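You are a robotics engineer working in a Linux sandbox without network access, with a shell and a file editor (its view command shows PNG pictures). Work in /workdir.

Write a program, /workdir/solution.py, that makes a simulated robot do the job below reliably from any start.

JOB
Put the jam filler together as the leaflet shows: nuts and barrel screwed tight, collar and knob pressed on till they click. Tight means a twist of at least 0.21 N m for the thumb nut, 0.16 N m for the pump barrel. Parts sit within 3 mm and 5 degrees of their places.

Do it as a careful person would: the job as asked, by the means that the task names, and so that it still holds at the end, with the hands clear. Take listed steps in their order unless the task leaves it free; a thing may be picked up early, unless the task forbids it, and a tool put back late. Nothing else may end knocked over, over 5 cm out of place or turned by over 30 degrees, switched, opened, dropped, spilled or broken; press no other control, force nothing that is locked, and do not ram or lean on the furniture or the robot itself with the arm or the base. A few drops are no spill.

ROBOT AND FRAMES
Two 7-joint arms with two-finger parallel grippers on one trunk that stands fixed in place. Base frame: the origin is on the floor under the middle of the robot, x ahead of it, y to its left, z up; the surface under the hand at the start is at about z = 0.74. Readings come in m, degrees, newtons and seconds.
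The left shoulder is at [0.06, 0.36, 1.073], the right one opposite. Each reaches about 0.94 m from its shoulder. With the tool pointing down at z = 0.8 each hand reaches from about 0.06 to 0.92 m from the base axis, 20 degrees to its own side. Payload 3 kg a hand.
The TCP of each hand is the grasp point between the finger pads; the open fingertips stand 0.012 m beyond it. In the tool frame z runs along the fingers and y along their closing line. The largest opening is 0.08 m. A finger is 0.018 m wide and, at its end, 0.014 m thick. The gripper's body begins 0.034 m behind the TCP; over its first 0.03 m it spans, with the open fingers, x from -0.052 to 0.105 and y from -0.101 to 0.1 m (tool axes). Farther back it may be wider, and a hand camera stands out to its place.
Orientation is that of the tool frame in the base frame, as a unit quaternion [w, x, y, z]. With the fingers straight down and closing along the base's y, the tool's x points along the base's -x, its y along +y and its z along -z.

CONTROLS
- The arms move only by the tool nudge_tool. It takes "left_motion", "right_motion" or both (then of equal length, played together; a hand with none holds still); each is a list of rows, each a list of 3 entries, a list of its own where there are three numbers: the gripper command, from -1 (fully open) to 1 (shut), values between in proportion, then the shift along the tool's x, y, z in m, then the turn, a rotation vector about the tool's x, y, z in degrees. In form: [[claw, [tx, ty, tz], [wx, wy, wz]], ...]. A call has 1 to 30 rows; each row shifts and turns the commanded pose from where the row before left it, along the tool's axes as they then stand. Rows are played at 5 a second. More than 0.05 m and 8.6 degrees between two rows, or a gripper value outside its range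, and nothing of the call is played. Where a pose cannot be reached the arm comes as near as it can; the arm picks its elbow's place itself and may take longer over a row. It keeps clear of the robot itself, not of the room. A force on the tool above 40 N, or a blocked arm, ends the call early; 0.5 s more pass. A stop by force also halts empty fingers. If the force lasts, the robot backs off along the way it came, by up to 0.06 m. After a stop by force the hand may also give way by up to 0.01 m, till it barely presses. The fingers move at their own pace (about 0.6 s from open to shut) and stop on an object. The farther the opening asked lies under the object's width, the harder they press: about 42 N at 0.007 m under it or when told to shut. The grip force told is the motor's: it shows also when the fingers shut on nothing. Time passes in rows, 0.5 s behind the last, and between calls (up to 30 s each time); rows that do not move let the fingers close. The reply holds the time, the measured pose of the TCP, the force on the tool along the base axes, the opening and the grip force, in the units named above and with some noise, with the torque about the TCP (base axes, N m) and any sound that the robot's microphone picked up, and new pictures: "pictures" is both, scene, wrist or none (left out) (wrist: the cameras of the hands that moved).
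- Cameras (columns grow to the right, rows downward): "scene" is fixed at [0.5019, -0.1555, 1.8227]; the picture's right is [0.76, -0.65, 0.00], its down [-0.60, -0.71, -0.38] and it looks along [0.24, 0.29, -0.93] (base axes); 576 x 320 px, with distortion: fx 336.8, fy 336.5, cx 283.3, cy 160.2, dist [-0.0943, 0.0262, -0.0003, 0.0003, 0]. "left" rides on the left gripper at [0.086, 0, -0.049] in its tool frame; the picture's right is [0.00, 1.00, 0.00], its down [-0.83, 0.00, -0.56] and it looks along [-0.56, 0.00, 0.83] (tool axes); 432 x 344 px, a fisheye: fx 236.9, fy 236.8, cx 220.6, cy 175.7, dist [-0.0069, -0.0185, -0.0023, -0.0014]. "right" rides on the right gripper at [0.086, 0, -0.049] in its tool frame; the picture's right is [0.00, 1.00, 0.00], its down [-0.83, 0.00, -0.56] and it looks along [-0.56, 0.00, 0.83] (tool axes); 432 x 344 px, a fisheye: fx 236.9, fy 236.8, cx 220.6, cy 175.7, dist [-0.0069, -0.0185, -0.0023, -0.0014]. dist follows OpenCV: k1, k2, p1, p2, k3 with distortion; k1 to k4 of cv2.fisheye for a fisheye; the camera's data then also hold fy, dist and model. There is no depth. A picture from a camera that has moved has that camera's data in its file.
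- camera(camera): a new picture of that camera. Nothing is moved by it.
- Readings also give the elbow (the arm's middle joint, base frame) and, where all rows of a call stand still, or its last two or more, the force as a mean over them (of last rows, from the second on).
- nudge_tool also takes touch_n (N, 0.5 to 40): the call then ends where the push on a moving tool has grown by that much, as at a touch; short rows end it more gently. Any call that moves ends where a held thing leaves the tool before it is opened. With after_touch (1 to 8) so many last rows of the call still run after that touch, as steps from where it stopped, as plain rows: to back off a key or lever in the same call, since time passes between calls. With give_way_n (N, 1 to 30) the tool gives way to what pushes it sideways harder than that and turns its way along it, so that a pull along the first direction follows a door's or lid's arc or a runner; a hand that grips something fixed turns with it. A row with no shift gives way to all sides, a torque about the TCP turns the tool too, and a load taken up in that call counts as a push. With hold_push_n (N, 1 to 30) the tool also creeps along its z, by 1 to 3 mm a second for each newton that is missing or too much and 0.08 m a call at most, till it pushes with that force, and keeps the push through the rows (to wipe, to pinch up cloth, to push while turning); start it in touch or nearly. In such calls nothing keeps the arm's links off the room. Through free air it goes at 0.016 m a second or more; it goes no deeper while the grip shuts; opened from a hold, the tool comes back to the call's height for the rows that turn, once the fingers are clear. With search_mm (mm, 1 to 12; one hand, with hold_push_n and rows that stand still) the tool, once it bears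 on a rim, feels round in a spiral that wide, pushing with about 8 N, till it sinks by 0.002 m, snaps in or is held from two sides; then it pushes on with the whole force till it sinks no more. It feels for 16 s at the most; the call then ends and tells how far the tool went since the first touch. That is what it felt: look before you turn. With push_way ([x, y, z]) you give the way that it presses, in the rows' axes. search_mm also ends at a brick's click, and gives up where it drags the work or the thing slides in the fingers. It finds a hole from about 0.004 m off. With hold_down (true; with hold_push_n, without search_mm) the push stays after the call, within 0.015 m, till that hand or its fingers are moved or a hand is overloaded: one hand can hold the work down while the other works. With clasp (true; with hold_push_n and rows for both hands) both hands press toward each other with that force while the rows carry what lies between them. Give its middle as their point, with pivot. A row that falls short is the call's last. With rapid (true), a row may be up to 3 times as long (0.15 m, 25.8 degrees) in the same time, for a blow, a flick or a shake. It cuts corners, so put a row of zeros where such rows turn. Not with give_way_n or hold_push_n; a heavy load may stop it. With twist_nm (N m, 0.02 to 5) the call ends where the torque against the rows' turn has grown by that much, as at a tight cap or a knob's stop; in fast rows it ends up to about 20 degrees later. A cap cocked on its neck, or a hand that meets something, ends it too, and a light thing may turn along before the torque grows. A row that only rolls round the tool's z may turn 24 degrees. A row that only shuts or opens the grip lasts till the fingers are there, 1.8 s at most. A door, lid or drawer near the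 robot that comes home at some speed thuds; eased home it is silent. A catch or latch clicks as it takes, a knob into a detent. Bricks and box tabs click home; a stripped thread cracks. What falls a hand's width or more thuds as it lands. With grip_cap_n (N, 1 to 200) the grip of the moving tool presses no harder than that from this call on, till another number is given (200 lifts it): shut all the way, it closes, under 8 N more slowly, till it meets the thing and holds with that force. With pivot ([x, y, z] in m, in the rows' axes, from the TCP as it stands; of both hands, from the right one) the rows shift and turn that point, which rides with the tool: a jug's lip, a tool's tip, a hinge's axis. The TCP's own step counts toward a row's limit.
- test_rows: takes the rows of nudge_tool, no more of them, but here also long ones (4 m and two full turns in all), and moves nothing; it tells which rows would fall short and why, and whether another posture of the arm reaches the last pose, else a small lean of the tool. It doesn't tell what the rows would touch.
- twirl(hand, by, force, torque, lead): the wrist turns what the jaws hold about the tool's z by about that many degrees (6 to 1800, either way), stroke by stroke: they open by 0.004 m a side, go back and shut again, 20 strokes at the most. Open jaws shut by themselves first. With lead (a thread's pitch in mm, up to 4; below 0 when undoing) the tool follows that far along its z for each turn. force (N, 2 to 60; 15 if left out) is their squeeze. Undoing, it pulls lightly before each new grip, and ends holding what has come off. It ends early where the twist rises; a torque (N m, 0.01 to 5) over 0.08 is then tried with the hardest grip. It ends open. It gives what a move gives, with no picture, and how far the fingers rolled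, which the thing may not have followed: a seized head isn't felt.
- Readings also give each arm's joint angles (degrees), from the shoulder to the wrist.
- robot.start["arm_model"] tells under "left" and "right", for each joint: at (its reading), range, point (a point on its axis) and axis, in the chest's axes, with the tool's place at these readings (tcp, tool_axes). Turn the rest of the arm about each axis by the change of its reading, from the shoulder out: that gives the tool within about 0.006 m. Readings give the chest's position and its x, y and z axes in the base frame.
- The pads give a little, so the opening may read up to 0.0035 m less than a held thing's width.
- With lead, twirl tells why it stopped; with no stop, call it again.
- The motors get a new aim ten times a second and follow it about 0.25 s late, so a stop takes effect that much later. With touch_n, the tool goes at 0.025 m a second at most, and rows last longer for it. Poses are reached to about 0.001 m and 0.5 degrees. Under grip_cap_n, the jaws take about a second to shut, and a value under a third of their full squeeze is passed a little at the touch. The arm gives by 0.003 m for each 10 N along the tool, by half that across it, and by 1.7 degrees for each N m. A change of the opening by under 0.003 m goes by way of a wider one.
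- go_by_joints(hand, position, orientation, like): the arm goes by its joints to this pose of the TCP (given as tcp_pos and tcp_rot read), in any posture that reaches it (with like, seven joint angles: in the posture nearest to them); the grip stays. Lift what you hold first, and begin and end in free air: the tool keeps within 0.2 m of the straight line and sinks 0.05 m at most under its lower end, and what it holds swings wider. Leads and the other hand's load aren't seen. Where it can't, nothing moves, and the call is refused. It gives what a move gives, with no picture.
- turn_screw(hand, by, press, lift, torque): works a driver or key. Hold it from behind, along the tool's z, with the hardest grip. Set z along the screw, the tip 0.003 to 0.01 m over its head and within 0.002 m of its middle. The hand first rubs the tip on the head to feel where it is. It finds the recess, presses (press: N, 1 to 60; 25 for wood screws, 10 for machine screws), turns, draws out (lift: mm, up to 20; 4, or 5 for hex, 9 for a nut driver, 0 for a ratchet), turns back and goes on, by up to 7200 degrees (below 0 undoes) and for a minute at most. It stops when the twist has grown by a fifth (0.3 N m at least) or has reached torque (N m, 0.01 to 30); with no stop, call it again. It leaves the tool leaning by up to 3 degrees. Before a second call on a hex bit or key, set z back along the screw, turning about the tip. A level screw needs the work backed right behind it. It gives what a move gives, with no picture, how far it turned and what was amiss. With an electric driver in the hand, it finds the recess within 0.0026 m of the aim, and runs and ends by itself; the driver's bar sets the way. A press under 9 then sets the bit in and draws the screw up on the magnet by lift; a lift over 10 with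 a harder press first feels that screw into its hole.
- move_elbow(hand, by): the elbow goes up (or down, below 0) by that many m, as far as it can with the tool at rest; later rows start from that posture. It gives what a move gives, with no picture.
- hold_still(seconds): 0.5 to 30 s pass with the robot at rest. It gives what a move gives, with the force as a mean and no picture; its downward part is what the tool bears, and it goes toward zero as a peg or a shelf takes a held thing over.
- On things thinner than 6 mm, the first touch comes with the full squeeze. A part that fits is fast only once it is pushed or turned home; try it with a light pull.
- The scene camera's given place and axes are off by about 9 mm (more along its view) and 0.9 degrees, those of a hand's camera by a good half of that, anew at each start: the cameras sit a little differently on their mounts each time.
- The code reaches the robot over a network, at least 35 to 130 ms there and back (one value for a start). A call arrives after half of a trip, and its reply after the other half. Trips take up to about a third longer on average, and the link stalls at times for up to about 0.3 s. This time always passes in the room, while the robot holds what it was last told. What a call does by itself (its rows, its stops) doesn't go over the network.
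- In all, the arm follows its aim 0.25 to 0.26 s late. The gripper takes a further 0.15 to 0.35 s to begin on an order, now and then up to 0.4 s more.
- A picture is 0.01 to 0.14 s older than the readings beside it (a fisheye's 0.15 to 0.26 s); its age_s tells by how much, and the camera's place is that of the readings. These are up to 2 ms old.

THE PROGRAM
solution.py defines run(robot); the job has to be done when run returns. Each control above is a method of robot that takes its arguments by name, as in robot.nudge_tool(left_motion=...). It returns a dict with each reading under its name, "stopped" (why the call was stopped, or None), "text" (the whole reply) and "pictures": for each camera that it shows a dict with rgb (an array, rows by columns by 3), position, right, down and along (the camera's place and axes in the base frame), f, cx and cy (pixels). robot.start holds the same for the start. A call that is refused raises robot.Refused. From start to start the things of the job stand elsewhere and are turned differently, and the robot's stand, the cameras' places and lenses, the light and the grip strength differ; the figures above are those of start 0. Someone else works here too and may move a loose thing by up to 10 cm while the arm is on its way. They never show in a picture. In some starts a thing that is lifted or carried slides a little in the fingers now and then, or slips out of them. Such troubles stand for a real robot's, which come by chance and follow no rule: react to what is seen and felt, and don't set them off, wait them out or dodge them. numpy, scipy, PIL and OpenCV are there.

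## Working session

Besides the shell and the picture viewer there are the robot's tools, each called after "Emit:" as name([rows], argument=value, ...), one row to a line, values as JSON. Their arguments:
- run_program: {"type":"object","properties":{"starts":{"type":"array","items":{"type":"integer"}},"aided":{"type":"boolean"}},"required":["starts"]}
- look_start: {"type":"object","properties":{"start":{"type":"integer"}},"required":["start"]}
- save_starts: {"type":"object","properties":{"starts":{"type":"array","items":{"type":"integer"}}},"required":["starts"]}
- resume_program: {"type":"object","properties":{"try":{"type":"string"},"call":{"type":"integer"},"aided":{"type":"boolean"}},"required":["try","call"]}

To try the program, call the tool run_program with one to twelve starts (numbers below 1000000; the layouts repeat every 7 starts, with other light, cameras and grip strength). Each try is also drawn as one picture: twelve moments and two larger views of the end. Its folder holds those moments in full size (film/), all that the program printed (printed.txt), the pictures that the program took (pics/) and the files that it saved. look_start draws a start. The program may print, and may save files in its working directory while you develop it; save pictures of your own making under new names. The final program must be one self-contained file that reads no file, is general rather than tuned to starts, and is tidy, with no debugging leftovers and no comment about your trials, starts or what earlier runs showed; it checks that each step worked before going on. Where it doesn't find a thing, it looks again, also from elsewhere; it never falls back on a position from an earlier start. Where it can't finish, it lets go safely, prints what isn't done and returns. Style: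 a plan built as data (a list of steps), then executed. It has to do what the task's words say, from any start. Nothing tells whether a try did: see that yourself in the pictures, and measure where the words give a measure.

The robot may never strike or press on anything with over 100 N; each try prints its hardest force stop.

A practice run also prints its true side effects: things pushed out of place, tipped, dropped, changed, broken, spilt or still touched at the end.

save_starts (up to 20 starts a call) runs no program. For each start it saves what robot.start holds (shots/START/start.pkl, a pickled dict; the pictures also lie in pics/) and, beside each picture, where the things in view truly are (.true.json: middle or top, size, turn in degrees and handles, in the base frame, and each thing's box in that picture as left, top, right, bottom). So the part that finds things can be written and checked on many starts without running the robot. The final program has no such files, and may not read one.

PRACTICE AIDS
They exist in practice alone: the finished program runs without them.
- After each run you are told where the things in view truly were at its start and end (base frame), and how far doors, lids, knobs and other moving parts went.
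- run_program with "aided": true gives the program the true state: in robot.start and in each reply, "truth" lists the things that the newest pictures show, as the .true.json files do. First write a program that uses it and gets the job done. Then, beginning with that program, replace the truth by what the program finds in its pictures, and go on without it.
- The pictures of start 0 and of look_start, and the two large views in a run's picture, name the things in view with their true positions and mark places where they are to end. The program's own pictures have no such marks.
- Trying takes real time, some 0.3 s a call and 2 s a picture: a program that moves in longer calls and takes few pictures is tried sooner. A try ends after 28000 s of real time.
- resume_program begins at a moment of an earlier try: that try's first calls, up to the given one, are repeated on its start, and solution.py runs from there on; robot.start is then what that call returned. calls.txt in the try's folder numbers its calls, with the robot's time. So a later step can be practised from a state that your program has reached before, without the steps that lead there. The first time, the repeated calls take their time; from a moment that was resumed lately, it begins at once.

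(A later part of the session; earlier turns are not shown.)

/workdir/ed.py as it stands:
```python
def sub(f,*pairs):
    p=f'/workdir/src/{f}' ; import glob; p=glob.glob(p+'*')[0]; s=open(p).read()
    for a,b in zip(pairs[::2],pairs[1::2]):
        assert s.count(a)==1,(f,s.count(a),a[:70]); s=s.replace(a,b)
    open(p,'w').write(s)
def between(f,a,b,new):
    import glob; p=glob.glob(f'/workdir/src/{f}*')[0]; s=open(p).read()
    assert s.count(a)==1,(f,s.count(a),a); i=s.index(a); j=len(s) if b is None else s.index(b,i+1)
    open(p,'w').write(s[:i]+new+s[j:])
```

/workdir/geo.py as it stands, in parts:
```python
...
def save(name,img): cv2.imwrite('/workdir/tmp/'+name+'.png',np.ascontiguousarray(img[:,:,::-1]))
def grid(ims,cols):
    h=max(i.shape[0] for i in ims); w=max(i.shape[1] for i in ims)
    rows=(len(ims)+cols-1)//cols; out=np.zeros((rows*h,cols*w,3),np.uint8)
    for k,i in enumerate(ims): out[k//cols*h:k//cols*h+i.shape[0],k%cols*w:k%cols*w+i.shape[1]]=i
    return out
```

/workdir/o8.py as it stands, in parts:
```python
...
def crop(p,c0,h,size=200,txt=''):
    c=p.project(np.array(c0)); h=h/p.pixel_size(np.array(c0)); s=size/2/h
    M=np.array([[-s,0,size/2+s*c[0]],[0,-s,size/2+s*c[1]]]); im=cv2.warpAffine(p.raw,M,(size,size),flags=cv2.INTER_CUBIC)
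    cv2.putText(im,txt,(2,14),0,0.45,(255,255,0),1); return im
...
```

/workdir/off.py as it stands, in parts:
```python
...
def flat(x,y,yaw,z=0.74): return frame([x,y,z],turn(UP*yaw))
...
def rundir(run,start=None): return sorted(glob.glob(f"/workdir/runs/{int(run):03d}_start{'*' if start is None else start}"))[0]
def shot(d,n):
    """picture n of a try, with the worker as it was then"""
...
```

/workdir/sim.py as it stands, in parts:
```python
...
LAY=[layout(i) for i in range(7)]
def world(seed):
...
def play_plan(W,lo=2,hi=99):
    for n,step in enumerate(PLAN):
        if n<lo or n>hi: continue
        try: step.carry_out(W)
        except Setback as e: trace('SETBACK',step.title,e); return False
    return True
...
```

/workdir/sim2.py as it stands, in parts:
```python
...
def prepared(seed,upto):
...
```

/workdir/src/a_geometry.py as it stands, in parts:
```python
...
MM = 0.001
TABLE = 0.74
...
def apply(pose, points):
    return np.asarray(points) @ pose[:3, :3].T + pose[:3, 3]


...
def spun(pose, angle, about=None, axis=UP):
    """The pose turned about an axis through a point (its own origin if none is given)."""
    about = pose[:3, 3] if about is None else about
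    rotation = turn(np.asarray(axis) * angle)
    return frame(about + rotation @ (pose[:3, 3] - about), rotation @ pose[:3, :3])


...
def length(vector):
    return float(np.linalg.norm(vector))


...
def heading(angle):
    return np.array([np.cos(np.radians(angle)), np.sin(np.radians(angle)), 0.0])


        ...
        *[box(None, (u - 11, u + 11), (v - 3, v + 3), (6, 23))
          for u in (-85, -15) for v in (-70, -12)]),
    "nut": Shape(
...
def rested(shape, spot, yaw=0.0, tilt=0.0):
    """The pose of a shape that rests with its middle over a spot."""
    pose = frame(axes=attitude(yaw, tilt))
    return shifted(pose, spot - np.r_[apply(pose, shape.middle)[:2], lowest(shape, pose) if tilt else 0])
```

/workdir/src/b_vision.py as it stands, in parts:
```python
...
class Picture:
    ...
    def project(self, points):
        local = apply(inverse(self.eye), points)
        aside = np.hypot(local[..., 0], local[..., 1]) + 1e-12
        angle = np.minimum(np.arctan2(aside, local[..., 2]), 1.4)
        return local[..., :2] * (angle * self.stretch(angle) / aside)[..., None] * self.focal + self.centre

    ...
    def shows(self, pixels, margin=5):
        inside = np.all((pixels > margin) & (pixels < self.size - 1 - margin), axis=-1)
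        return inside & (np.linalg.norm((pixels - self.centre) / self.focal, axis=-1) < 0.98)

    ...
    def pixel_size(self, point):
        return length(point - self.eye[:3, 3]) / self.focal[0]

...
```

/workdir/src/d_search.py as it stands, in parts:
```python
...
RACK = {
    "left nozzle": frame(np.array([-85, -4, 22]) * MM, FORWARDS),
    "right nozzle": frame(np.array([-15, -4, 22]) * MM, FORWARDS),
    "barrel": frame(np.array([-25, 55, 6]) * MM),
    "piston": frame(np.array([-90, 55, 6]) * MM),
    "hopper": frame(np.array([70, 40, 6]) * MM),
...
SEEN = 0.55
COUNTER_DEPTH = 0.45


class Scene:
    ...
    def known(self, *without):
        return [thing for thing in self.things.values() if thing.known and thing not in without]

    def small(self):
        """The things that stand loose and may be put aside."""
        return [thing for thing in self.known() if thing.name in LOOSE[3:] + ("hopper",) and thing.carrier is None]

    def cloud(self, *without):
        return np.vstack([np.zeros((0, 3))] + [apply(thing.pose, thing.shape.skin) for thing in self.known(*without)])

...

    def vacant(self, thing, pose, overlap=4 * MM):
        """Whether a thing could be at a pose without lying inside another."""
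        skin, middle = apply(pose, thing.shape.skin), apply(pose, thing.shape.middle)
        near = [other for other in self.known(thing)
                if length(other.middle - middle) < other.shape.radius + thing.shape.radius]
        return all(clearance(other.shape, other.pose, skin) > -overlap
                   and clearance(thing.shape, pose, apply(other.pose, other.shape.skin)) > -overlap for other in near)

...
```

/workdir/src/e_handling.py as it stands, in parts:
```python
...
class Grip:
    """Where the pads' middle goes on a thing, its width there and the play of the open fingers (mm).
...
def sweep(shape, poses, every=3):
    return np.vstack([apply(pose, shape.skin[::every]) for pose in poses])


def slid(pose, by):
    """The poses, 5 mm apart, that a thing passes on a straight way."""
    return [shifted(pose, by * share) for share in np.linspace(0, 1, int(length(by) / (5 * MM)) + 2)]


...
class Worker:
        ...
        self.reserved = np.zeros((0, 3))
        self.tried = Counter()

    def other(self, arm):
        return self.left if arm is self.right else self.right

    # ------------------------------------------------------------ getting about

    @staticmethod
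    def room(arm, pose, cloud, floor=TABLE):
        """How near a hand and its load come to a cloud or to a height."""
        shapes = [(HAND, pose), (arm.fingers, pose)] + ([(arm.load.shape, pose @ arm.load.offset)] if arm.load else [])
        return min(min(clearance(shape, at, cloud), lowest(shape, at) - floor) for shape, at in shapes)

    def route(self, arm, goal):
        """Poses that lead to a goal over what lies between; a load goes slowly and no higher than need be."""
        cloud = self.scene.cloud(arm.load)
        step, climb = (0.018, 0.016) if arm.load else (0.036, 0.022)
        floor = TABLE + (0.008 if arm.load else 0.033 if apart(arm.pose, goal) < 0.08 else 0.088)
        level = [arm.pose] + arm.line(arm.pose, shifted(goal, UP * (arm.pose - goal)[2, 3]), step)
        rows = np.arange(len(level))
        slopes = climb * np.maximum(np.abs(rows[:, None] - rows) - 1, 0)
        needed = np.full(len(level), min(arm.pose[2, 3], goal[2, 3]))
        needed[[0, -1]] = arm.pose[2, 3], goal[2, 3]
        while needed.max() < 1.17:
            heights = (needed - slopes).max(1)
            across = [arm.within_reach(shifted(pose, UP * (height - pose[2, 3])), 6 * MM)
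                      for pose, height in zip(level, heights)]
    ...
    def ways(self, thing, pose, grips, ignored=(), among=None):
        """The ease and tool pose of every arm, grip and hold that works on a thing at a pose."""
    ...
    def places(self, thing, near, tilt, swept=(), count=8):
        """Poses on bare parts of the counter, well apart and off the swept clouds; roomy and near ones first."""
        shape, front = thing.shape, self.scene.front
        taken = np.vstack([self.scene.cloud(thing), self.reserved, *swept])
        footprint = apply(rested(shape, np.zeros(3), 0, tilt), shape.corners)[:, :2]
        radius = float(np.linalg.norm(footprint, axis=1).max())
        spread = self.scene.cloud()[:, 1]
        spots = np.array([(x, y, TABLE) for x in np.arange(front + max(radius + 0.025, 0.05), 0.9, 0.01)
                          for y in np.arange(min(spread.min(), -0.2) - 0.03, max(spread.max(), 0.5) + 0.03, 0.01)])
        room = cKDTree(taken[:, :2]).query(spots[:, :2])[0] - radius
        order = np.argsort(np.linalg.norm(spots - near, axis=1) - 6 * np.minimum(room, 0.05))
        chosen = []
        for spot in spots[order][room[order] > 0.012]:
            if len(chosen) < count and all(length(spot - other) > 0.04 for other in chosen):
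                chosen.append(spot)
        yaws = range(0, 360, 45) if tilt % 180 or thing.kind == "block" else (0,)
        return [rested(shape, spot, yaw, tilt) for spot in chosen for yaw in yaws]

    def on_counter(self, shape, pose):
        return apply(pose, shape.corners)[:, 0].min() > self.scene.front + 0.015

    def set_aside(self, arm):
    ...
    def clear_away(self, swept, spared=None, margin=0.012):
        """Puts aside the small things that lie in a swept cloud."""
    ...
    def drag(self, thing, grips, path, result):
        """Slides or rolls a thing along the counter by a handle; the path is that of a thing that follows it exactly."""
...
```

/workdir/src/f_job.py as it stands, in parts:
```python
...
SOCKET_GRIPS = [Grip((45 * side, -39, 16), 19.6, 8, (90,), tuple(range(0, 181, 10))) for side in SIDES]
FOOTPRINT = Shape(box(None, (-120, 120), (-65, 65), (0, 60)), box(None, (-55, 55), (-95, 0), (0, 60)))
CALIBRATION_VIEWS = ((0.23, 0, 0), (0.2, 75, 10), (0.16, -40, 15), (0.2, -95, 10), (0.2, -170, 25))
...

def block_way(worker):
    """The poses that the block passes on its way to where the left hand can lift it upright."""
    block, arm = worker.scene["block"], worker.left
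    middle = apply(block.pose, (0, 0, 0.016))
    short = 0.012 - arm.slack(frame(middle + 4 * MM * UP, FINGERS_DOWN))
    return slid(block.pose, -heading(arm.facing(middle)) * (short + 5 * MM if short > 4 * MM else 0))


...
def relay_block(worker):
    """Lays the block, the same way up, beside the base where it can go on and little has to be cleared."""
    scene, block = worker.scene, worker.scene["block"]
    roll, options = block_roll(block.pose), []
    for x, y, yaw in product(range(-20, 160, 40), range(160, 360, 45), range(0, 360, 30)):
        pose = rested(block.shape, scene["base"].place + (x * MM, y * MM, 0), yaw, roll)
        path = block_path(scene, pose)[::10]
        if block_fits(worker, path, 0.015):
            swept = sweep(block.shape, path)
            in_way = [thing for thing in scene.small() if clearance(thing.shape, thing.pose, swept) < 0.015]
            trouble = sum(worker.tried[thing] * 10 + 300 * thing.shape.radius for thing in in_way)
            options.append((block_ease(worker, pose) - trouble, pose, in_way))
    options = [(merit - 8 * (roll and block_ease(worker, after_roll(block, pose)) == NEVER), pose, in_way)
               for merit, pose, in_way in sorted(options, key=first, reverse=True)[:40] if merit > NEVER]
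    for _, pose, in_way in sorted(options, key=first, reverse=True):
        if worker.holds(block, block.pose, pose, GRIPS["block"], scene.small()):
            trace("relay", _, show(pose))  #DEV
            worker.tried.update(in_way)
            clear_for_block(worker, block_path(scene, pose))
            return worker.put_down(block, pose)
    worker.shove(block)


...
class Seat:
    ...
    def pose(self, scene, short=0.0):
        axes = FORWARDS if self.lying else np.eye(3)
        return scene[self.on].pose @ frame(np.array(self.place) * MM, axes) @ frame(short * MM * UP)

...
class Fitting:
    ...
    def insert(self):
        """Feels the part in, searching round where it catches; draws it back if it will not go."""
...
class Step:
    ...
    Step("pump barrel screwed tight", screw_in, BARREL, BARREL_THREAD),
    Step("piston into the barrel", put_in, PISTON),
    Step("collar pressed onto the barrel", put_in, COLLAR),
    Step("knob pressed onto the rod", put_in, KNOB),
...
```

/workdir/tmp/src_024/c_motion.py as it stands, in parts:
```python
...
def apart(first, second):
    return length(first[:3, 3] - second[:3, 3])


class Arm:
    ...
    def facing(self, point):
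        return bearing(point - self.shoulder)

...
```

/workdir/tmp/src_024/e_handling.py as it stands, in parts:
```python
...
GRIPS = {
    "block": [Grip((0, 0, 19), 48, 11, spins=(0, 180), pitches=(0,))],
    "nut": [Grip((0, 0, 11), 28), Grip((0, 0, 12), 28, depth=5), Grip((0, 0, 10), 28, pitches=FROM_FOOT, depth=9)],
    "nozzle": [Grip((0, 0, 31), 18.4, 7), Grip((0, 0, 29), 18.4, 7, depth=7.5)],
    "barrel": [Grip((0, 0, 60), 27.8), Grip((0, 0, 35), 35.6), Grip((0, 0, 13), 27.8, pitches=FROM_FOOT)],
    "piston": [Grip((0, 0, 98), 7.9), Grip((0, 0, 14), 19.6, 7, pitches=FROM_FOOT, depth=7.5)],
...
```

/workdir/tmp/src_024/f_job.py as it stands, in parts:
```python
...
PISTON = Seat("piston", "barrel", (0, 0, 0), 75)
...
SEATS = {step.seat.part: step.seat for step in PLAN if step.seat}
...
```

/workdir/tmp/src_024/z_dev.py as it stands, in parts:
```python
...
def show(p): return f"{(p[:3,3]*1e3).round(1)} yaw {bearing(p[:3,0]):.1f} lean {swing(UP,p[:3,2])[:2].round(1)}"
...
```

View /workdir/tmp/a.png

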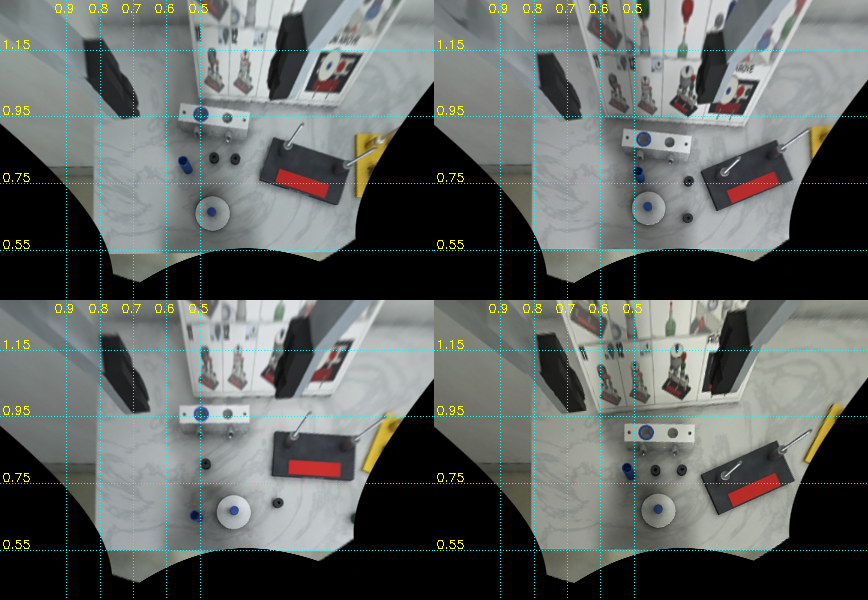

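```bash
cd /workdir && cat > /tmp/e.py <<'E'
import sys; sys.path.insert(0,'/workdir')
from ed import *
sub('d_','COUNTER_DEPTH = 0.45\n','COUNTER_DEPTH, COUNTER_RIGHT, COUNTER_LEFT = 0.45, -0.39, 0.75\n')
sub('e_','''        spread = self.scene.cloud()[:, 1]
''','','''                          for y in np.arange(min(spread.min(), -0.2) - 0.03, max(spread.max(), 0.5) + 0.03, 0.01)])
''','''                          for y in np.arange(COUNTER_RIGHT + max(radius, 0.04), COUNTER_LEFT - max(radius, 0.06), 0.01)])
''','''        return apply(pose, shape.corners)[:, 0].min() > self.scene.front + 0.015
''','''        x, y, _ = apply(pose, shape.corners).T
        return self.scene.front + 0.015 < x.min() and x.max() < self.scene.front + 0.39 and (
            COUNTER_RIGHT < y.min() and y.max() < COUNTER_LEFT)
''')
sub('f_','range(160, 360, 45)','range(160, 480, 45)')
E
python3 /tmp/e.py && (P=2 timeout 570 python3 sim2.py 'block (180|270)' 10 > tmp/s2.txt 2>&1; wait; cat tmp/s2.txt | sed -E 's/lean \[[^]]*\]//g; s/ 0.74 +\]/]/g; s/ +/ /g' | cut -c1-380)
```

```text
block 180 s9 at [0.848 0.362 0.772] 34s ok | relay 39.1 [695. 636. 771.7] yaw 0.00 ; roll [695. 636. 771.7] yaw 0.00 ; roll [695. 586.27 764. ] yaw 0.00 ; aside cage [0.765 0.549] [0.785 0.47 ]; aside lid [0.662 0.45 ] [0.8299 0.2299]
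block 180 s10 at [0.878 0.371 0.772] 33s ok | shove left [-0.0354 -0.0354 0. ] 15; relay 39.1 [695. 646. 771.7] yaw 0.00 ; roll [695. 646. 771.7] yaw 0.00 ; roll [695. 596.27 764. ] yaw 0.00 ; aside cage [0.799 0.534] [0.765 0.48 ]; aside lid [0.665 0.46 ] [0.8199 0.2799]
block 180 s11 at [0.759 0.269 0.784] 33s ok | relay 38.7 [770.5 607.79 771.7 ] yaw -150.00 ; roll [770.5 607.79 771.7 ] yaw -150.00 ; aside lid [0.672 0.455] [0.6199 0.4299]; aside cage [0.766 0.481] [0.825 0.31 ]; roll [745.64 650.86 764. ] yaw -150.00 
block 180 s12 at [0.83 0.393 0.772] 33s ok | relay 39.1 [695. 636. 771.7] yaw 0.00 ; roll [695. 636. 771.7] yaw 0.00 ; roll [695. 586.27 764. ] yaw 0.00 ; aside cage [0.647 0.508] [0.595 0.48 ]; aside lid [0.663 0.402] [0.8099 0.3899]
block 180 s13 at [0.797 0.25 0.772] 33s ok | relay 38.7 [770.5 607.79 771.7 ] yaw -150.00 ; roll [770.5 607.79 771.7 ] yaw -150.00 ; aside cage [0.772 0.516] [0.595 0.52 ]; roll [745.64 650.86 764. ] yaw -150.00 
block 180 s14 at [0.877 0.362 0.772] 33s ok | aside left nut [0.741 0.343] [0.795 0.22 ]; relay 38.7 [770.5 607.79 771.7 ] yaw -150.00 ; roll [770.5 607.79 771.7 ] yaw -150.00 ; aside cage [0.774 0.525] [0.755 0.33 ]; roll [745.64 650.86 764. ] yaw -150.00 
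block 180 s15 at [0.779 0.259 0.772] 49s ok | shove left [0.0129 0.0483 0. ] 0; relay 39.1 [695. 636. 771.7] yaw 0.00 ; roll [695. 636. 771.7] yaw 0.00 ; roll [695. 586.27 764. ] yaw 0.00 ; aside lid [0.672 0.452] [0.7899 0.3799]
block 180 s16 at [0.801 0.431 0.784] 28s ok | relay 39.1 [695. 636. 771.7] yaw 0.00 ; roll [695. 636. 771.7] yaw 0.00 ; roll [695. 586.27 764. ] yaw 0.00 ; aside cage [0.765 0.549] [0.785 0.47 ]; aside lid [0.662 0.45 ] [0.8299 0.2299]
block 180 s17 at [0.79 0.295 0.772] 23s ok | relay 38.7 [770.5 617.79 771.7 ] yaw -150.00 ; roll [770.5 617.79 771.7 ] yaw -150.00 ; aside cage [0.799 0.534] [0.735 0.37 ]; roll [745.64 660.86 764. ] yaw -150.00 
block 180 s18 at [0.809 0.254 0.772] 23s ok | relay 38.7 [770.5 607.79 771.7 ] yaw -150.00 ; roll [770.5 607.79 771.7 ] yaw -150.00 ; aside lid [0.672 0.455] [0.6199 0.4299]; aside cage [0.766 0.481] [0.825 0.31 ]; roll [745.64 650.86 764. ] yaw -150.00 
block 270 s9 at [0.844 0.357 0.764] 27s ok | relay 32.5 [727.08 613.73 764. ] yaw -150.00 ; roll [727.08 613.73 764. ] yaw -150.00 
block 270 s10 at [0.872 0.375 0.764] 25s ok | aside right nut [0.823 0.393] [0.765 0.4 ]; relay 33.0 [695. 639.15 764. ] yaw 0.00 ; roll [695. 639.15 764. ] yaw 0.00 ; aside lid [0.665 0.46 ] [0.8199 0.2999]
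block 270 s11 at [0.763 0.274 0.776] 25s ok | relay 32.5 [767.08 613.73 764. ] yaw -150.00 ; roll [767.08 613.73 764. ] yaw -150.00 
block 270 s12 at [0.823 0.395 0.764] 25s ok | relay 33.0 [695. 629.15 764. ] yaw 0.00 ; roll [695. 629.15 764. ] yaw 0.00 
block 270 s13 at [0.804 0.251 0.764] 34s ok | relay 33.4 [681.27 607.92 764. ] yaw -120.00 ; roll [681.27 607.92 764. ] yaw -120.00 
block 270 s14 at [0.879 0.368 0.764] 27s ok | relay 33.4 [681.27 607.92 764. ] yaw -120.00 ; roll [681.27 607.92 764. ] yaw -120.00 
block 270 s15 at [0.772 0.259 0.764] 35s ok | relay 33.0 [695. 629.15 764. ] yaw 0.00 ; roll [695. 629.15 764. ] yaw 0.00 ; aside lid [0.672 0.452] [0.7899 0.3899]
block 270 s16 at [0.8 0.424 0.776] 28s ok | relay 32.5 [727.08 613.73 764. ] yaw -150.00 ; roll [727.08 613.73 764. ] yaw -150.00 
block 270 s17 at [0.85 0.424 0.764] 25s ok | aside left nut [0.827 0.455] [0.775 0.46 ]; aside right nut [0.823 0.393] [0.745 0.37 ]; relay 33.0 [695. 639.15 764. ] yaw 0.00 ; roll [695. 639.15 764. ] yaw 0.00 ; aside lid [0.665 0.46 ] [0.8299 0.2899]
block 270 s18 at [0.816 0.255 0.764] 25s ok | relay 32.5 [767.08 613.73 764. ] yaw -150.00 ; roll [767.08 613.73 764. ] yaw -150.00 
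```

```bash
cd /workdir && cat lg; cat build.py; ./lg 24 49 | tail -12 | cut -c1-220; ls exp; (timeout 300 python3 sim.py 0 3 > tmp/s1.txt 2>&1 &  timeout 300 python3 sim.py 4 8 > tmp/s3.txt 2>&1; wait; cat tmp/s1.txt tmp/s3.txt | sed -E 's/ 0.74 +\]/]/g; s/ +/ /g'| cut -c1-400)
```

```text
#!/bin/bash
# lg run start [from-regex] : brief log ; V=1 for all calls, G=regex to keep
f=$(ls -d /workdir/runs/$(printf %03d $((10#$1)))_start$2)/log.txt
if [ -n "$3" ]; then cmd="sed -n /$3/,\$p"; else cmd=cat; fi
if [ -n "$V" ]; then $cmd $f | grep -v ' found '; else $cmd $f | grep -v ' found \|MARK\|confirm.*q 0.[89]\|confirm.*q 1.0' | awk '!/ #[0-9]+ / || /stopped|sound|click|twirl|search|hold_push|thud|hold_still|twist/'; fi | sed "s/stopped in row \([0-9]*\) ([a-z]* hand): the force on the tool changed by as much as was asked.*/TOUCH\1/; s/ lean \[0\. 0\.\]//; s/'push_way[^]]*\], //; s/, 'push_way[^]]*\]//; s/hold_push_n/hp/; s/the [a-z]* tool went since the first touch/went/; s/stopped in row [0-9]* ([a-z]* hand): it sank and bears again, or is held from two sides/SANK/; s/; the commanded pose is now[^;.]*//; s/the twist at the wrist rose to the torque asked for/TWIST/; s/, array([^)]*))/)/; s/\(\.[0-9][0-9]\)[0-9][0-9][0-9][0-9]*/\1/g; s/'//g; s/  */ /g" | grep -E "${G:-.}" | cut -c1-${W:-220}
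"""build.py final | dev [--state file] [--last n] [--exp file]"""
import sys,glob,argparse
a=argparse.ArgumentParser(); a.add_argument('mode'); a.add_argument('--state'); a.add_argument('--last',type=int,default=99); a.add_argument('--exp'); a.add_argument('--skip',default=''); a=a.parse_args()
src=''.join(open(f).read() for f in sorted(glob.glob('/workdir/src/[a-y]_*.py')))
if a.mode=='final':
    src='\n'.join(l for l in src.split('\n') if not l.rstrip().endswith('#DEV'))
else:
    src+=open('/workdir/src/z_dev.py').read()
    st=open(a.state).read() if a.state else 'None'
    src+=f"\nSTATE = {st}\nLAST = {a.last}\nSKIP = [{a.skip}]\n"
    if a.state: print('resume at call',eval(st)['calls'])
    if a.exp: src+=open(a.exp).read()
compile(src,'solution.py','exec'); open('/workdir/solution.py','w').write(src)
1200.5 ===== 10 collar pressed onto the barrel
1217.7 stopover collar 0 False -inf
1217.7 SETBACK no hand can take the collar to its place
1217.7 ===== 10 collar pressed onto the barrel
1239.3 stopover collar 0 False -inf
1239.3 SETBACK no hand can take the collar to its place
1239.3 ===== 10 collar pressed onto the barrel
1261.2 stopover collar 0 False -inf
1261.2 SETBACK no hand can take the collar to its place
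1261.2 ===== 10 collar pressed onto the barrel
1279.9 stopover collar 0 False -inf
1279.9 SETBACK no hand can take the collar to its place
drops.py
e1.py
e2.py
rows.py
tight.py
0 True 27 aside collar [0.611 0.09 ] [ 0.595 -0.03 ]; aside right nut [0.647 0.26 ] [0.605 0.34 ]; aside lid [0.679 0.439] [0.6199 0.5399]; aside hopper [ 0.8492 -0.2303 0.746 ] [ 0.618 -0.252 ]; aside hopper [ 0.618 -0.252 ] [ 0.618 -0.182 ]
1 True 25 aside right nut [0.7 0.338] [0.725 0.35 ]; aside cage [0.775 0.49 ] [0.775 0.59 ]; aside hopper [ 0.8416 -0.1938 0.746 ] [ 0.808 -0.342 ]
2 True 21 aside right nut [0.658 0.296] [0.605 0.34 ]; aside hopper [ 0.8628 -0.1967 0.746 ] [ 0.808 -0.342 ]
3 True 14 aside left nut [0.827 0.455] [0.735 0.36 ]; aside right nut [0.823 0.393] [0.785 0.29 ]; aside hopper [ 0.8428 -0.1647 0.746 ] [ 0.838 -0.322 ]
4 True 16 aside hopper [ 0.8756 -0.2318 0.746 ] [ 0.638 -0.232 ]
5 True 15 aside collar [0.648 0.027] [ 0.675 -0.03 ]; aside right nut [0.691 0.272] [0.755 0.34 ]; aside left nut [0.804 0.485] [0.725 0.5 ]; aside hopper [ 0.8469 -0.2159 0.746 ] [ 0.748 -0.342 ]
6 True 13 aside left nut [0.783 0.364] [0.745 0.34 ]; aside right nut [0.781 0.441] [0.695 0.55 ]; aside hopper [ 0.8489 -0.2375 0.746 ] [ 0.718 -0.342 ]
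7 True 15 aside collar [0.627 0.1085] [ 0.595 -0.03 ]; aside hopper [ 0.8478 -0.2153 0.746 ] [ 0.618 -0.282 ]
8 True 15 aside right nut [0.6188 0.2756] [0.595 0.33 ]; aside hopper [ 0.8579 -0.1737 0.746 ] [ 0.818 -0.322 ]; stopover piston 0 False -inf; stopover piston 0 False -inf
```

```bash
cd /workdir && sed -i 's/0.45, -0.39, 0.75/0.45, -0.37, 0.75/' src/d_search.py && cat o10.py; cat > /tmp/d.py <<'E'
import sys; sys.path.insert(0,'/workdir')
from sim import *
print(np.array([l['board'] for l in LAY]))
W=world(8); play_plan(W,2,8); sc=W.scene; t=sc['piston']
print(show(sc['board'].pose), t.place, show(sc['base'].pose))
here=W.ways(t,t.pose,GRIPS['piston']); there=W.ways(t,SEATS['piston'].pose(sc),GRIPS['piston'])
f=lambda w:[(k[0].side,GRIPS['piston'].index(k[1]),k[1].pitches[k[2]],round(v[0])) for k,v in w.items()]
print(f(here)); print(f(there))
E
python3 /tmp/d.py
```

```text
from sim2 import *
def put(W,name,spot,yaw,tilt,z=0):
    t=W.scene[name]; t.pose=shifted(rested(t.shape,np.array([*spot,TABLE]),yaw,tilt),z*UP); return t
def lst(W,t,pose,ign=()):
    g=GRIPS[t.kind]
    return [(k[0].side[0],g.index(k[1]),k[1].pitches[k[2]//len(k[1].asides)],round(float(v[0]))) for k,v in W.ways(t,pose,g,ign).items()]
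if __name__=='__main__':
    W=prepared(5,4); t=put(W,'left nut',(0.764,0.457),0,180)
    print(lst(W,t,t.pose))
    W=prepared(5,11); t=put(W,'knob',(0.675,-0.059),0,180)
    print(lst(W,t,t.pose))
    g=GRIPS['knob']; spot=W.places(t,np.array([0.645,-0.1,TABLE]),0)[0]
    offers={k:v for k,v in W.ways(t,spot,g).items()}; print(lst(W,t,spot))
    picks=W.ways(t,t.pose,g)
    for key,(e,tool) in list(picks.items())[:30]:
        given=inverse(t.pose)@tool; giver=key[0]; width=key[1].width
        leaving=[drawn_back(given,by) for by in (0,0.015,0.03,0.06)]
        cloud=np.vstack([sweep(HAND,leaving,2),sweep(fingers(round(width)),[given],1),sweep(fingers(round(width)+12),leaving,1)])
        out=[]
        for (arm,grip,index),spin in product(offers,(0,90)):
            if arm is giver or grip.pitches[index] not in (0,20,-20): continue
            taken=frame(axes=turn(UP*(bearing(given[:3,1])+spin)))@list(grip.holds())[index]
            coming=[drawn_back(taken,by) for by in (0,0.015,0.03,0.06)]
            tips=min(clearance(fingers(round(grip.width)),taken,cloud),*[clearance(fingers(grip.opening),tool,cloud) for tool in coming])
            body=min(clearance(HAND,tool,cloud) for tool in coming)
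            out.append((grip.pitches[index],spin,round(tips*1e3),round(body*1e3),round(float(W.meeting(giver,given,taken)[0]),1)))
        print(giver.side,key[1].pitches[key[2]],out)
[[   0.808   -0.161  -89.   ]
 [   0.798   -0.126  -87.   ]
 [   0.824   -0.126  -91.   ]
 [   0.804   -0.094  -91.   ]
 [   0.832   -0.164  -87.   ]
 [   0.836   -0.136 -112.   ]
 [   0.845   -0.157 -117.   ]]
[839.13 -95.34 740.  ] yaw -106.25 lean [0. 0.] [ 0.9171 -0.0243  0.746 ] [671.63 172.33 740.  ] yaw -67.12 lean [0. 0.]
[]
[('left', 0, -50, 19), ('left', 0, -40, 20), ('left', 0, -30, 22), ('left', 0, -20, 23), ('left', 0, -10, 24), ('left', 0, 0, 25), ('left', 0, 10, 24), ('left', 0, 20, 23), ('left', 0, 30, 22), ('left', 0, 40, 21), ('left', 0, 50, 20), ('right', 0, -50, 18), ('right', 0, -40, 19), ('right', 0, -30, 20), ('right', 0, -20, 21), ('right', 0, -10, 22), ('right', 0, 10, 24), ('right', 0, 20, 23), ('right', 0, 30, 22), ('right', 0, 40, 21), ('right', 0, 50, 20)]
```

```bash
cd /workdir && cat > /tmp/d.py <<'E'
import sys; sys.path.insert(0,'/workdir')
from sim2 import *
rng=np.random.default_rng(0)
W=prepared(0,6); sc=W.scene
for n in ('collar','knob'): sc[n].pose=rested(sc[n].shape,np.array([0.6,0.6+0.05*(n=='knob'),TABLE]))
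rows=[]
for i in range(47):
    x,y,yaw=LAY[i]['board'] if i<7 else rng.uniform((0.79,-0.175,-122),(0.853,-0.083,-82))
    sc['board'].pose=flat(x,y,yaw)
    for n,h in RACK.items(): sc[n].pose=sc['board'].pose@h
    out=[]; gone=[sc['hopper']]
    for n in ('left nozzle','right nozzle','barrel','piston','ball'):
        t=sc[n]; w=W.ways(t,t.pose,GRIPS[t.kind],gone); gone.append(t)
        out.append((len(w),round(max([v[0] for v in w.values()],default=-99))))
    t=sc['piston']; d=length((t.place-W.right.shoulder)[:2])
    print(i,np.round((x,y,yaw),3),round(d,3),out)
E
python3 /tmp/d.py
```

```text
0 [  0.808  -0.161 -89.   ] 0.852 [(18, 25), (15, 25), (5, 23), (10, 23), (8, 23)]
1 [  0.798  -0.126 -87.   ] 0.853 [(20, 25), (20, 25), (7, 23), (14, 23), (8, 23)]
2 [  0.824  -0.126 -91.   ] 0.882 [(16, 24), (15, 25), (7, 22), (8, 22), (8, 23)]
3 [  0.804  -0.094 -91.   ] 0.876 [(0, -99), (22, 25), (7, 23), (12, 22), (9, 23)]
4 [  0.832  -0.164 -87.   ] 0.871 [(16, 25), (13, 25), (5, 22), (6, 22), (8, 23)]
5 [   0.836   -0.136 -112.   ] 0.907 [(12, 19), (15, 23), (6, 22), (2, 19), (8, 23)]
6 [   0.845   -0.157 -117.   ] 0.912 [(5, 16), (12, 23), (6, 22), (2, 17), (8, 23)]
7 [   0.83    -0.15  -120.361] 0.901 [(5, 17), (14, 24), (8, 23), (4, 20), (10, 23)]
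8 [  0.791  -0.1   -85.49 ] 0.855 [(2, 14), (24, 25), (7, 23), (16, 23), (9, 23)]
9 [   0.828   -0.108 -100.255] 0.901 [(10, 23), (18, 25), (5, 22), (4, 20), (8, 23)]
10 [   0.849   -0.1   -121.89 ] 0.935 [(0, -99), (9, 22), (3, 21), (0, -99), (10, 23)]
11 [  0.844  -0.172 -92.814] 0.887 [(11, 24), (13, 25), (5, 22), (6, 21), (8, 23)]
12 [   0.801   -0.096 -100.342] 0.881 [(6, 24), (23, 25), (8, 23), (10, 22), (12, 23)]
13 [   0.809   -0.136 -120.867] 0.885 [(8, 21), (20, 24), (8, 23), (6, 21), (12, 23)]
14 [  0.798  -0.113 -96.112] 0.867 [(14, 25), (24, 25), (8, 23), (10, 22), (10, 23)]
15 [  0.829  -0.14  -82.112] 0.871 [(18, 25), (13, 25), (5, 22), (10, 22), (8, 23)]
16 [  0.852  -0.112 -95.982] 0.918 [(12, 23), (11, 24), (3, 21), (0, -99), (8, 23)]
17 [   0.833   -0.139 -116.596] 0.906 [(7, 18), (15, 24), (7, 22), (3, 20), (10, 23)]
18 [   0.835   -0.127 -109.59 ] 0.908 [(12, 20), (15, 23), (5, 22), (2, 19), (8, 23)]
19 [  0.821  -0.093 -84.638] 0.884 [(0, -99), (18, 25), (4, 22), (12, 22), (8, 23)]
20 [   0.813   -0.122 -109.125] 0.888 [(16, 23), (18, 24), (8, 23), (6, 21), (10, 23)]
21 [   0.827   -0.144 -106.335] 0.893 [(14, 22), (15, 24), (7, 22), (4, 21), (8, 23)]
22 [  0.846  -0.154 -97.073] 0.899 [(11, 23), (13, 25), (5, 22), (4, 20), (8, 23)]
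23 [  0.795  -0.098 -90.516] 0.865 [(0, -99), (24, 25), (7, 23), (14, 22), (9, 23)]
24 [   0.805   -0.094 -119.657] 0.895 [(6, 18), (22, 24), (8, 23), (4, 21), (14, 23)]
25 [   0.811   -0.161 -103.986] 0.87 [(16, 23), (17, 25), (8, 23), (6, 22), (8, 23)]
26 [   0.84    -0.154 -119.919] 0.91 [(5, 14), (13, 23), (6, 22), (2, 18), (8, 23)]
27 [   0.815   -0.157 -118.37 ] 0.884 [(11, 22), (17, 24), (8, 23), (6, 21), (10, 23)]
28 [  0.827  -0.148 -95.12 ] 0.881 [(15, 24), (13, 25), (7, 22), (6, 22), (8, 23)]
29 [   0.803   -0.088 -107.396] 0.89 [(10, 24), (22, 24), (8, 23), (9, 21), (12, 23)]
30 [  0.797  -0.117 -84.914] 0.853 [(20, 25), (24, 25), (5, 23), (14, 23), (8, 23)]
31 [   0.818   -0.087 -102.004] 0.901 [(12, 22), (22, 24), (5, 22), (6, 20), (12, 23)]
32 [  0.817  -0.118 -82.196] 0.868 [(20, 25), (15, 25), (5, 22), (12, 22), (8, 23)]
33 [  0.85   -0.133 -91.691] 0.904 [(14, 23), (13, 24), (5, 21), (4, 20), (8, 23)]
34 [  0.821  -0.126 -90.569] 0.879 [(18, 24), (15, 25), (7, 22), (8, 22), (8, 23)]
35 [  0.816  -0.107 -93.554] 0.884 [(8, 22), (18, 25), (7, 22), (10, 21), (8, 23)]
36 [  0.849  -0.164 -92.839] 0.894 [(11, 24), (13, 25), (5, 22), (4, 21), (8, 23)]
37 [   0.848   -0.086 -121.412] 0.939 [(0, -99), (10, 21), (3, 21), (0, -99), (12, 23)]
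38 [  0.844  -0.085 -83.712] 0.908 [(2, 12), (13, 24), (3, 20), (6, 20), (8, 23)]
39 [  0.799  -0.086 -86.403] 0.87 [(0, -99), (23, 25), (8, 23), (14, 22), (9, 23)]
40 [   0.842   -0.131 -112.705] 0.915 [(7, 17), (13, 23), (5, 22), (0, -99), (8, 23)]
41 [   0.841   -0.09  -111.355] 0.927 [(7, 17), (16, 23), (4, 21), (0, -99), (10, 23)]
42 [  0.824  -0.134 -84.759] 0.871 [(18, 25), (13, 25), (5, 22), (10, 22), (8, 23)]
43 [  0.793  -0.108 -97.425] 0.866 [(6, 22), (24, 25), (8, 23), (14, 22), (12, 23)]
44 [   0.792   -0.109 -121.36 ] 0.878 [(8, 20), (24, 24), (10, 23), (6, 22), (14, 23)]
45 [  0.838  -0.128 -84.836] 0.887 [(16, 24), (13, 25), (4, 22), (8, 21), (8, 23)]
46 [   0.794   -0.098 -119.332] 0.884 [(8, 20), (24, 24), (8, 23), (6, 21), (14, 23)]
```

```bash
cd /workdir && G='=====|confirm (piston|barrel)|held' V=1 ./lg 24 41 | grep -A4 "===== [89] " | cut -c1-150; cat o8.py | head -30
```

```text
 849.4 ===== 8 pump barrel screwed tight
 870.5 held hopper q 0.96 pic 66 [ 711.7 -341.5 761. ] yaw -120.2 lean [-0.2 0.4] d [-1.1 -0.6 -0.3] err [-1. 0.6 0.1] tyaw -121.0 ttilt 0
 882.3 confirm barrel q 0.85 pic 67 [ 904.9 -159.1 746. ] yaw -115.8 d [ 0.4 -0.8 0. ] err [-0.1 -0.1 0.5] tyaw -117.0 ttilt 0
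 888.0 confirm barrel q 0.92 pic 68 [ 905. -158.9 746. ] yaw -117.9 d [0.1 0.3 0. ] err [0. 0.1 0.5] tyaw -117.0 ttilt 0
 900.1 held barrel q 0.88 pic 70 [710.1 147.3 832.8] yaw -103.8 lean [ 0.3 -0.8] d [1.4 0.5 0.8] err [0.6 0.2 0.3] tyaw -98.0 ttilt 1
1010.7 ===== 9 piston into the barrel
1024.6 confirm piston q 1.00 pic 75 [ 934.1 -101.1 746. ] yaw -118.1 d [ 0.2 -0.8 0. ] err [-0.9 -0.1 0. ] tyaw -117.0 ttilt 0
1029.5 confirm piston q 0.95 pic 76 [ 934.4 -101. 746. ] yaw -117.5 d [0.3 0.1 0. ] err [-0.6 -0. 0. ] tyaw -117.0 ttilt 0
1040.4 held piston q 0.88 pic 78 [711.5 148.6 889. ] yaw -104.4 lean [-0.1 -0.6] d [1.4 0.9 0. ] err [0.9 0.8 0. ] tyaw -103.0 ttilt 0
1060.4 ===== 10 collar pressed onto the barrel
from off import *
def crop(p,c0,h,size=200,txt=''):
    c=p.project(np.array(c0)); h=h/p.pixel_size(np.array(c0)); s=size/2/h
    M=np.array([[-s,0,size/2+s*c[0]],[0,-s,size/2+s*c[1]]]); im=cv2.warpAffine(p.raw,M,(size,size),flags=cv2.INTER_CUBIC)
    cv2.putText(im,txt,(2,14),0,0.45,(255,255,0),1); return im
if __name__=='__main__':
  ims=[]
  for run,s,ns in ((23,26,(112,113,114,115)),(23,27,(117,118,119,120)),(23,35,(166,167,168,169)),(20,23,(83,)),(20,25,(80,))):
    d=rundir(run,s)
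    for n in ns:
        p=shot(d,n); c0=apply(CAGE.pose(p.W.scene),(0,0,0.03)); ims.append(crop(p,c0,0.03,txt=f'{s} {n}'))
  save('a',grid(ims,7))
```

```bash
cd /workdir && cat > /tmp/d.py <<'E'
import sys; sys.path.insert(0,'/workdir')
from o8 import *
d=rundir(24,41); ims=[]
import glob
N=len(glob.glob(d+'/p*.pkl'))
best=[]
for n in range(50,N):
    p=shot(d,n); b=p.W.scene['board']
    for u,v in ((-85,-12),(-15,-12),(-85,-70),(-15,-70)):
        c=apply(b.pose,np.array((u,v,14))*MM)
        if p.shows(p.project(c),40) and p.pixel_size(c)<0.75*MM: best.append((p.pixel_size(c),n,u,v))
best.sort()
for s,n,u,v in best[:15]:
    p=shot(d,n); b=p.W.scene['board']; c=apply(b.pose,np.array((u,v,14))*MM)
    im=crop(p,c,0.025,240,f'{n} {u} {v}')
    cc=p.project(c); h=0.025/p.pixel_size(c); k=120/h
    for q in p.project(apply(b.pose,np.array(list(product((u-11,u+11),(v-3,v+3),(6,23))))*MM)):
        cv2.circle(im,tuple((120-(q-cc)*k).astype(int)),2,(255,0,0),-1)
    ims.append(im)
save('a',grid(ims,5))
E
python3 /tmp/d.py
```

```text
(no output)
```

View /workdir/tmp/a.png

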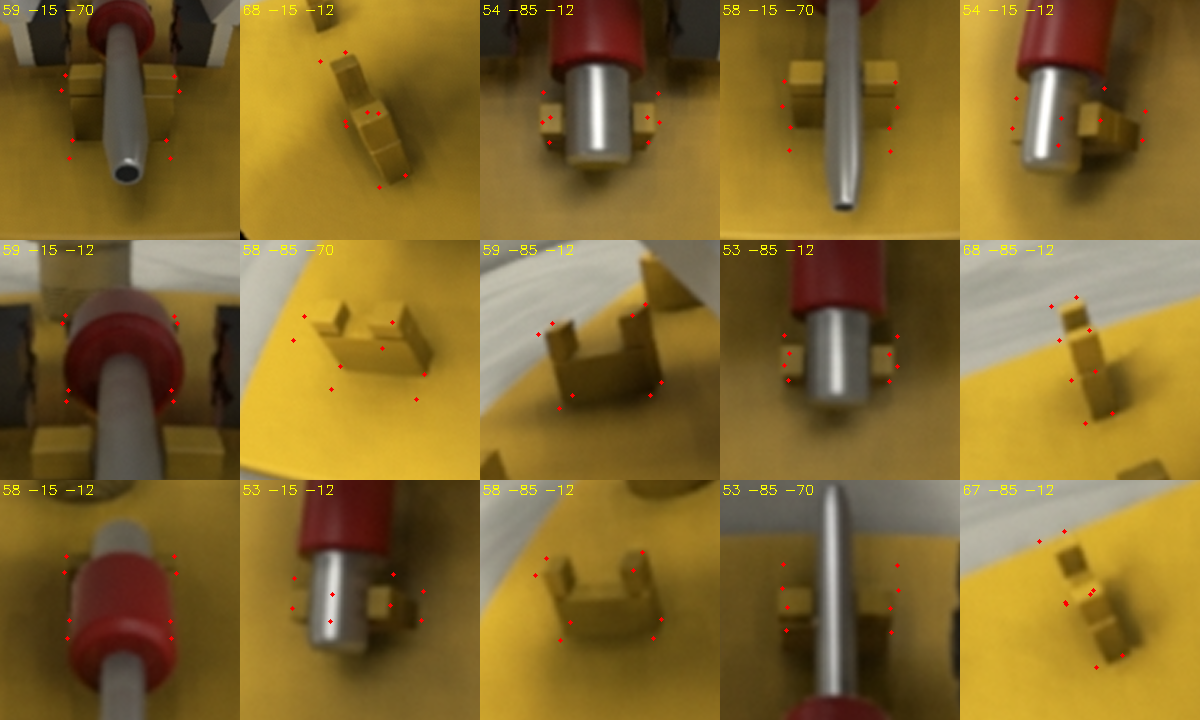

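```bash
cd /workdir && cat > /tmp/e.py <<'E'
import sys; sys.path.insert(0,'/workdir')
from ed import *
sub('a_','for v in (-70, -12)]','for v in (-68, -12)]')
sub('d_','''    def vacant(self, thing, pose, overlap=4 * MM):
        """Whether a thing could be at a pose without lying inside another."""
        skin, middle = apply(pose, thing.shape.skin), apply(pose, thing.shape.middle)
        near = [other for other in self.known(thing)
                if length(other.middle - middle) < other.shape.radius + thing.shape.radius]
''','''    @staticmethod
    def racked(thing, pose, board_pose):
        return thing.name in RACK and apart(pose, board_pose @ RACK[thing.name]) < 0.012

    def vacant(self, thing, pose, overlap=4 * MM):
        """Whether a thing could be at a pose without lying inside another; its own holder is no hindrance."""
        skin, middle = apply(pose, thing.shape.skin), apply(pose, thing.shape.middle)
        near = [other for other in self.known(thing)
                if length(other.middle - middle) < other.shape.radius + thing.shape.radius
                and not (other.kind == "board" and self.racked(thing, pose, other.pose))
                and not (thing.kind == "board" and other.name in RACK)]
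''')
sub('f_','''FOOTPRINT = ''','''CRADLE_GRIPS = [Grip((u, -67, 20), 21, 9, (90, 270), (-20, -10, 0, 10, 20)) for u in (-85, -15)]
FOOTPRINT = ''','''def block_way(worker):''','''def draw_board_in(worker):
    """Draws the board a little nearer, by an empty cradle, if the piston on it is out of reach."""
    scene, arm = worker.scene, worker.right
    board, piston, before = scene["board"], scene["piston"], scene["board"].pose
    if not scene.racked(piston, piston.pose, before) or worker.ways(piston, piston.pose, GRIPS["piston"], scene.small()):
        return
    path = slid(before, -0.032 * heading(arm.facing(piston.place)))
    worker.clear_away(sweep(board.shape, path[-1:]), scene["hopper"], 5 * MM)
    worker.drag(board, CRADLE_GRIPS, path, path[-1])
    board.pose = max((board.pose, spun(board.pose, 180)), key=lambda pose: pose[:3, 0] @ before[:3, 0])
    for thing in scene.known():
        if scene.racked(thing, thing.pose, before):
            thing.pose = board.pose @ RACK[thing.name]


def block_way(worker):''','''    Step("piston into the barrel", put_in, PISTON),
''','''    Step("draw the piston within reach", draw_board_in),
    Step("piston into the barrel", put_in, PISTON),
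''')
E
python3 /tmp/e.py; cat exp/drops.py; timeout 300 python3 sim.py 8 8 v | sed -E 's/ 0.74 +\]/]/g; s/ +/ /g'; grep -n "upto>8\|range" sim2.py | head
```

```text
def experiment(w):
    L, R, sc = w.left, w.right, w.scene
    rng = np.random.default_rng(int(abs(L.pose[0, 3]) * 1e4 + abs(R.pose[1, 3]) * 1e5))
    P = np.array([0.6, 0, 1.02])
    for a in (90, 45):
        tl = frame(P, turn([-a, 0, 0]) @ tool_axes(0)); tr = frame(P, turn([a, 0, 0]) @ tool_axes(90))
        if a == 45:
            tl = frame(P, turn([-a, 0, 0]) @ tool_axes(-90)); tr = tr @ frame((0, 0, -0.012)); tr = frame(tr[:3, 3] + (0, -0.02, 0.02), tr[:3, :3])
        try:
            L.claw = 1 - 28 / 40; R.claw = 1 - 46 / 40
            if a == 45: L.claw = R.claw = 0.3; tl = tl @ frame((0, 0, -0.01))
            R.play(R.line(R.pose, tr @ frame((0, 0, -0.15)))); L.play(L.line(L.pose, tl)); R.play(R.line(R.pose, tr, 0.01))
            trace('MEET', a, apart(L.pose, tl), apart(R.pose, tr), turn_of(inverse(tl) @ L.pose), turn_of(inverse(tr) @ R.pose))
            R.look(); L.look()
            R.play(R.line(R.pose, tr @ frame((0, 0, -0.15)), 0.02))
            L.play(L.line(L.pose, L.rest)); R.play(R.line(R.pose, R.rest))
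        except Setback as e: trace('SETBACK', e)
    L.grip(0.08); R.grip(0.08)
    survey(w); calibrate_on_base(w, R)
    for name in ('left nozzle', 'right nozzle', 'hopper', 'ball', 'barrel', 'piston', 'knob', 'collar', 'cage', 'left nut', 'right nut', 'lid'):
        t = sc[name]
        try:
            c = w.choose(t, t.pose, [replace(GRIPS[t.kind][0], pitches=(0, 10, 20, 30))])
            if c is None: trace('SKIP', name); continue
            arm, grip, hold = c
            w.pick(arm, t, grip, hold)
            up = shifted(arm.pose, UP * rng.uniform(0.05, 0.1))
            way = unit(np.array([0.7, 0.17, 0]) - arm.pose[:3, 3] * (1, 1, 0))
            poses = [arm.within_reach(p) for p in arm.line(arm.pose, up, 0.025) + arm.line(up, shifted(up, way * 0.12))]
            k = len(poses) - int(rng.integers(3, 7))
            steps = [inverse(b) @ a for b, a in zip([arm.pose] + poses, poses)]
            arm.call('nudge_tool', **{arm.side + '_motion': [[1 if i < k else -0.5, s[:3, 3].tolist(), turn_of(s).tolist()] for i, s in enumerate(steps)]})
            old = t.middle - arm.pose[:3, 3] + up[:3, 3]
            t.lose(); arm.load = None; arm.claw = -1
            near = np.r_[old[:2], TABLE]
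            n0 = DEV['pics']
            for wi, le in ((0, 0), (-80, 15), (60, 15)): w.view(arm, near, 0.26, wi, le)
            trace('DROP', name, n0, near, k, len(poses), [(x['centre'], x['yaw'], x['tilt']) for x in DEV['truth'] if KIND.get(x['name']) == t.kind])
        except Setback as e:
            trace('SETBACK', name, e); w.recover()
8 True 23 aside right nut [0.6188 0.2756] [0.595 0.33 ]; right nut left 0 45.9 -6 0; base left 0 47.7 -79 0; base left 0 48.7 -45 0; block left 0 49.3 -22 0; block left 0 42.0 -114 0; left nut left 0 47.9 -2 0; left nut left 0 49.9 3 0; right nut left 0 47.9 3 0; right nut left 0 50.0 -1 0; left nozzle left 0 40.0 9 20; right nozzle right 0 43.9 37 10; barrel right 0 41.9 4 40; aside hopper [ 0.8579 -0.1737 0.746 ] [ 0.818 -0.322 ]; hopper right 0 49.4 42 0; barrel left 0 49.9 -4 0; board right 0 49.9 -4 0; piston right 0 41.9 -7 40; collar left 0 39.8 6 0; knob left 0 49.9 -1 0; cage left 0 43.7 0 10; ball left 0 39.9 -8 20; hopper right 0 47.3 6 10; lid left 0 49.8 -5 0
11:    if upto>8 and not sc['hopper'].fitted: sc['hopper'].pose=rested(sc['hopper'].shape,np.array([0.64,-0.25,TABLE]))
17:    for _ in range(300):
33:    jobs=[(n,tilt,s+3*n) for n,st in enumerate(PLAN) if st.seat for tilt in RESTS[st.seat.part.split()[-1]] for s in range(N) if re.search(sys.argv[1],f'{st.seat.part} {tilt}$')]
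```

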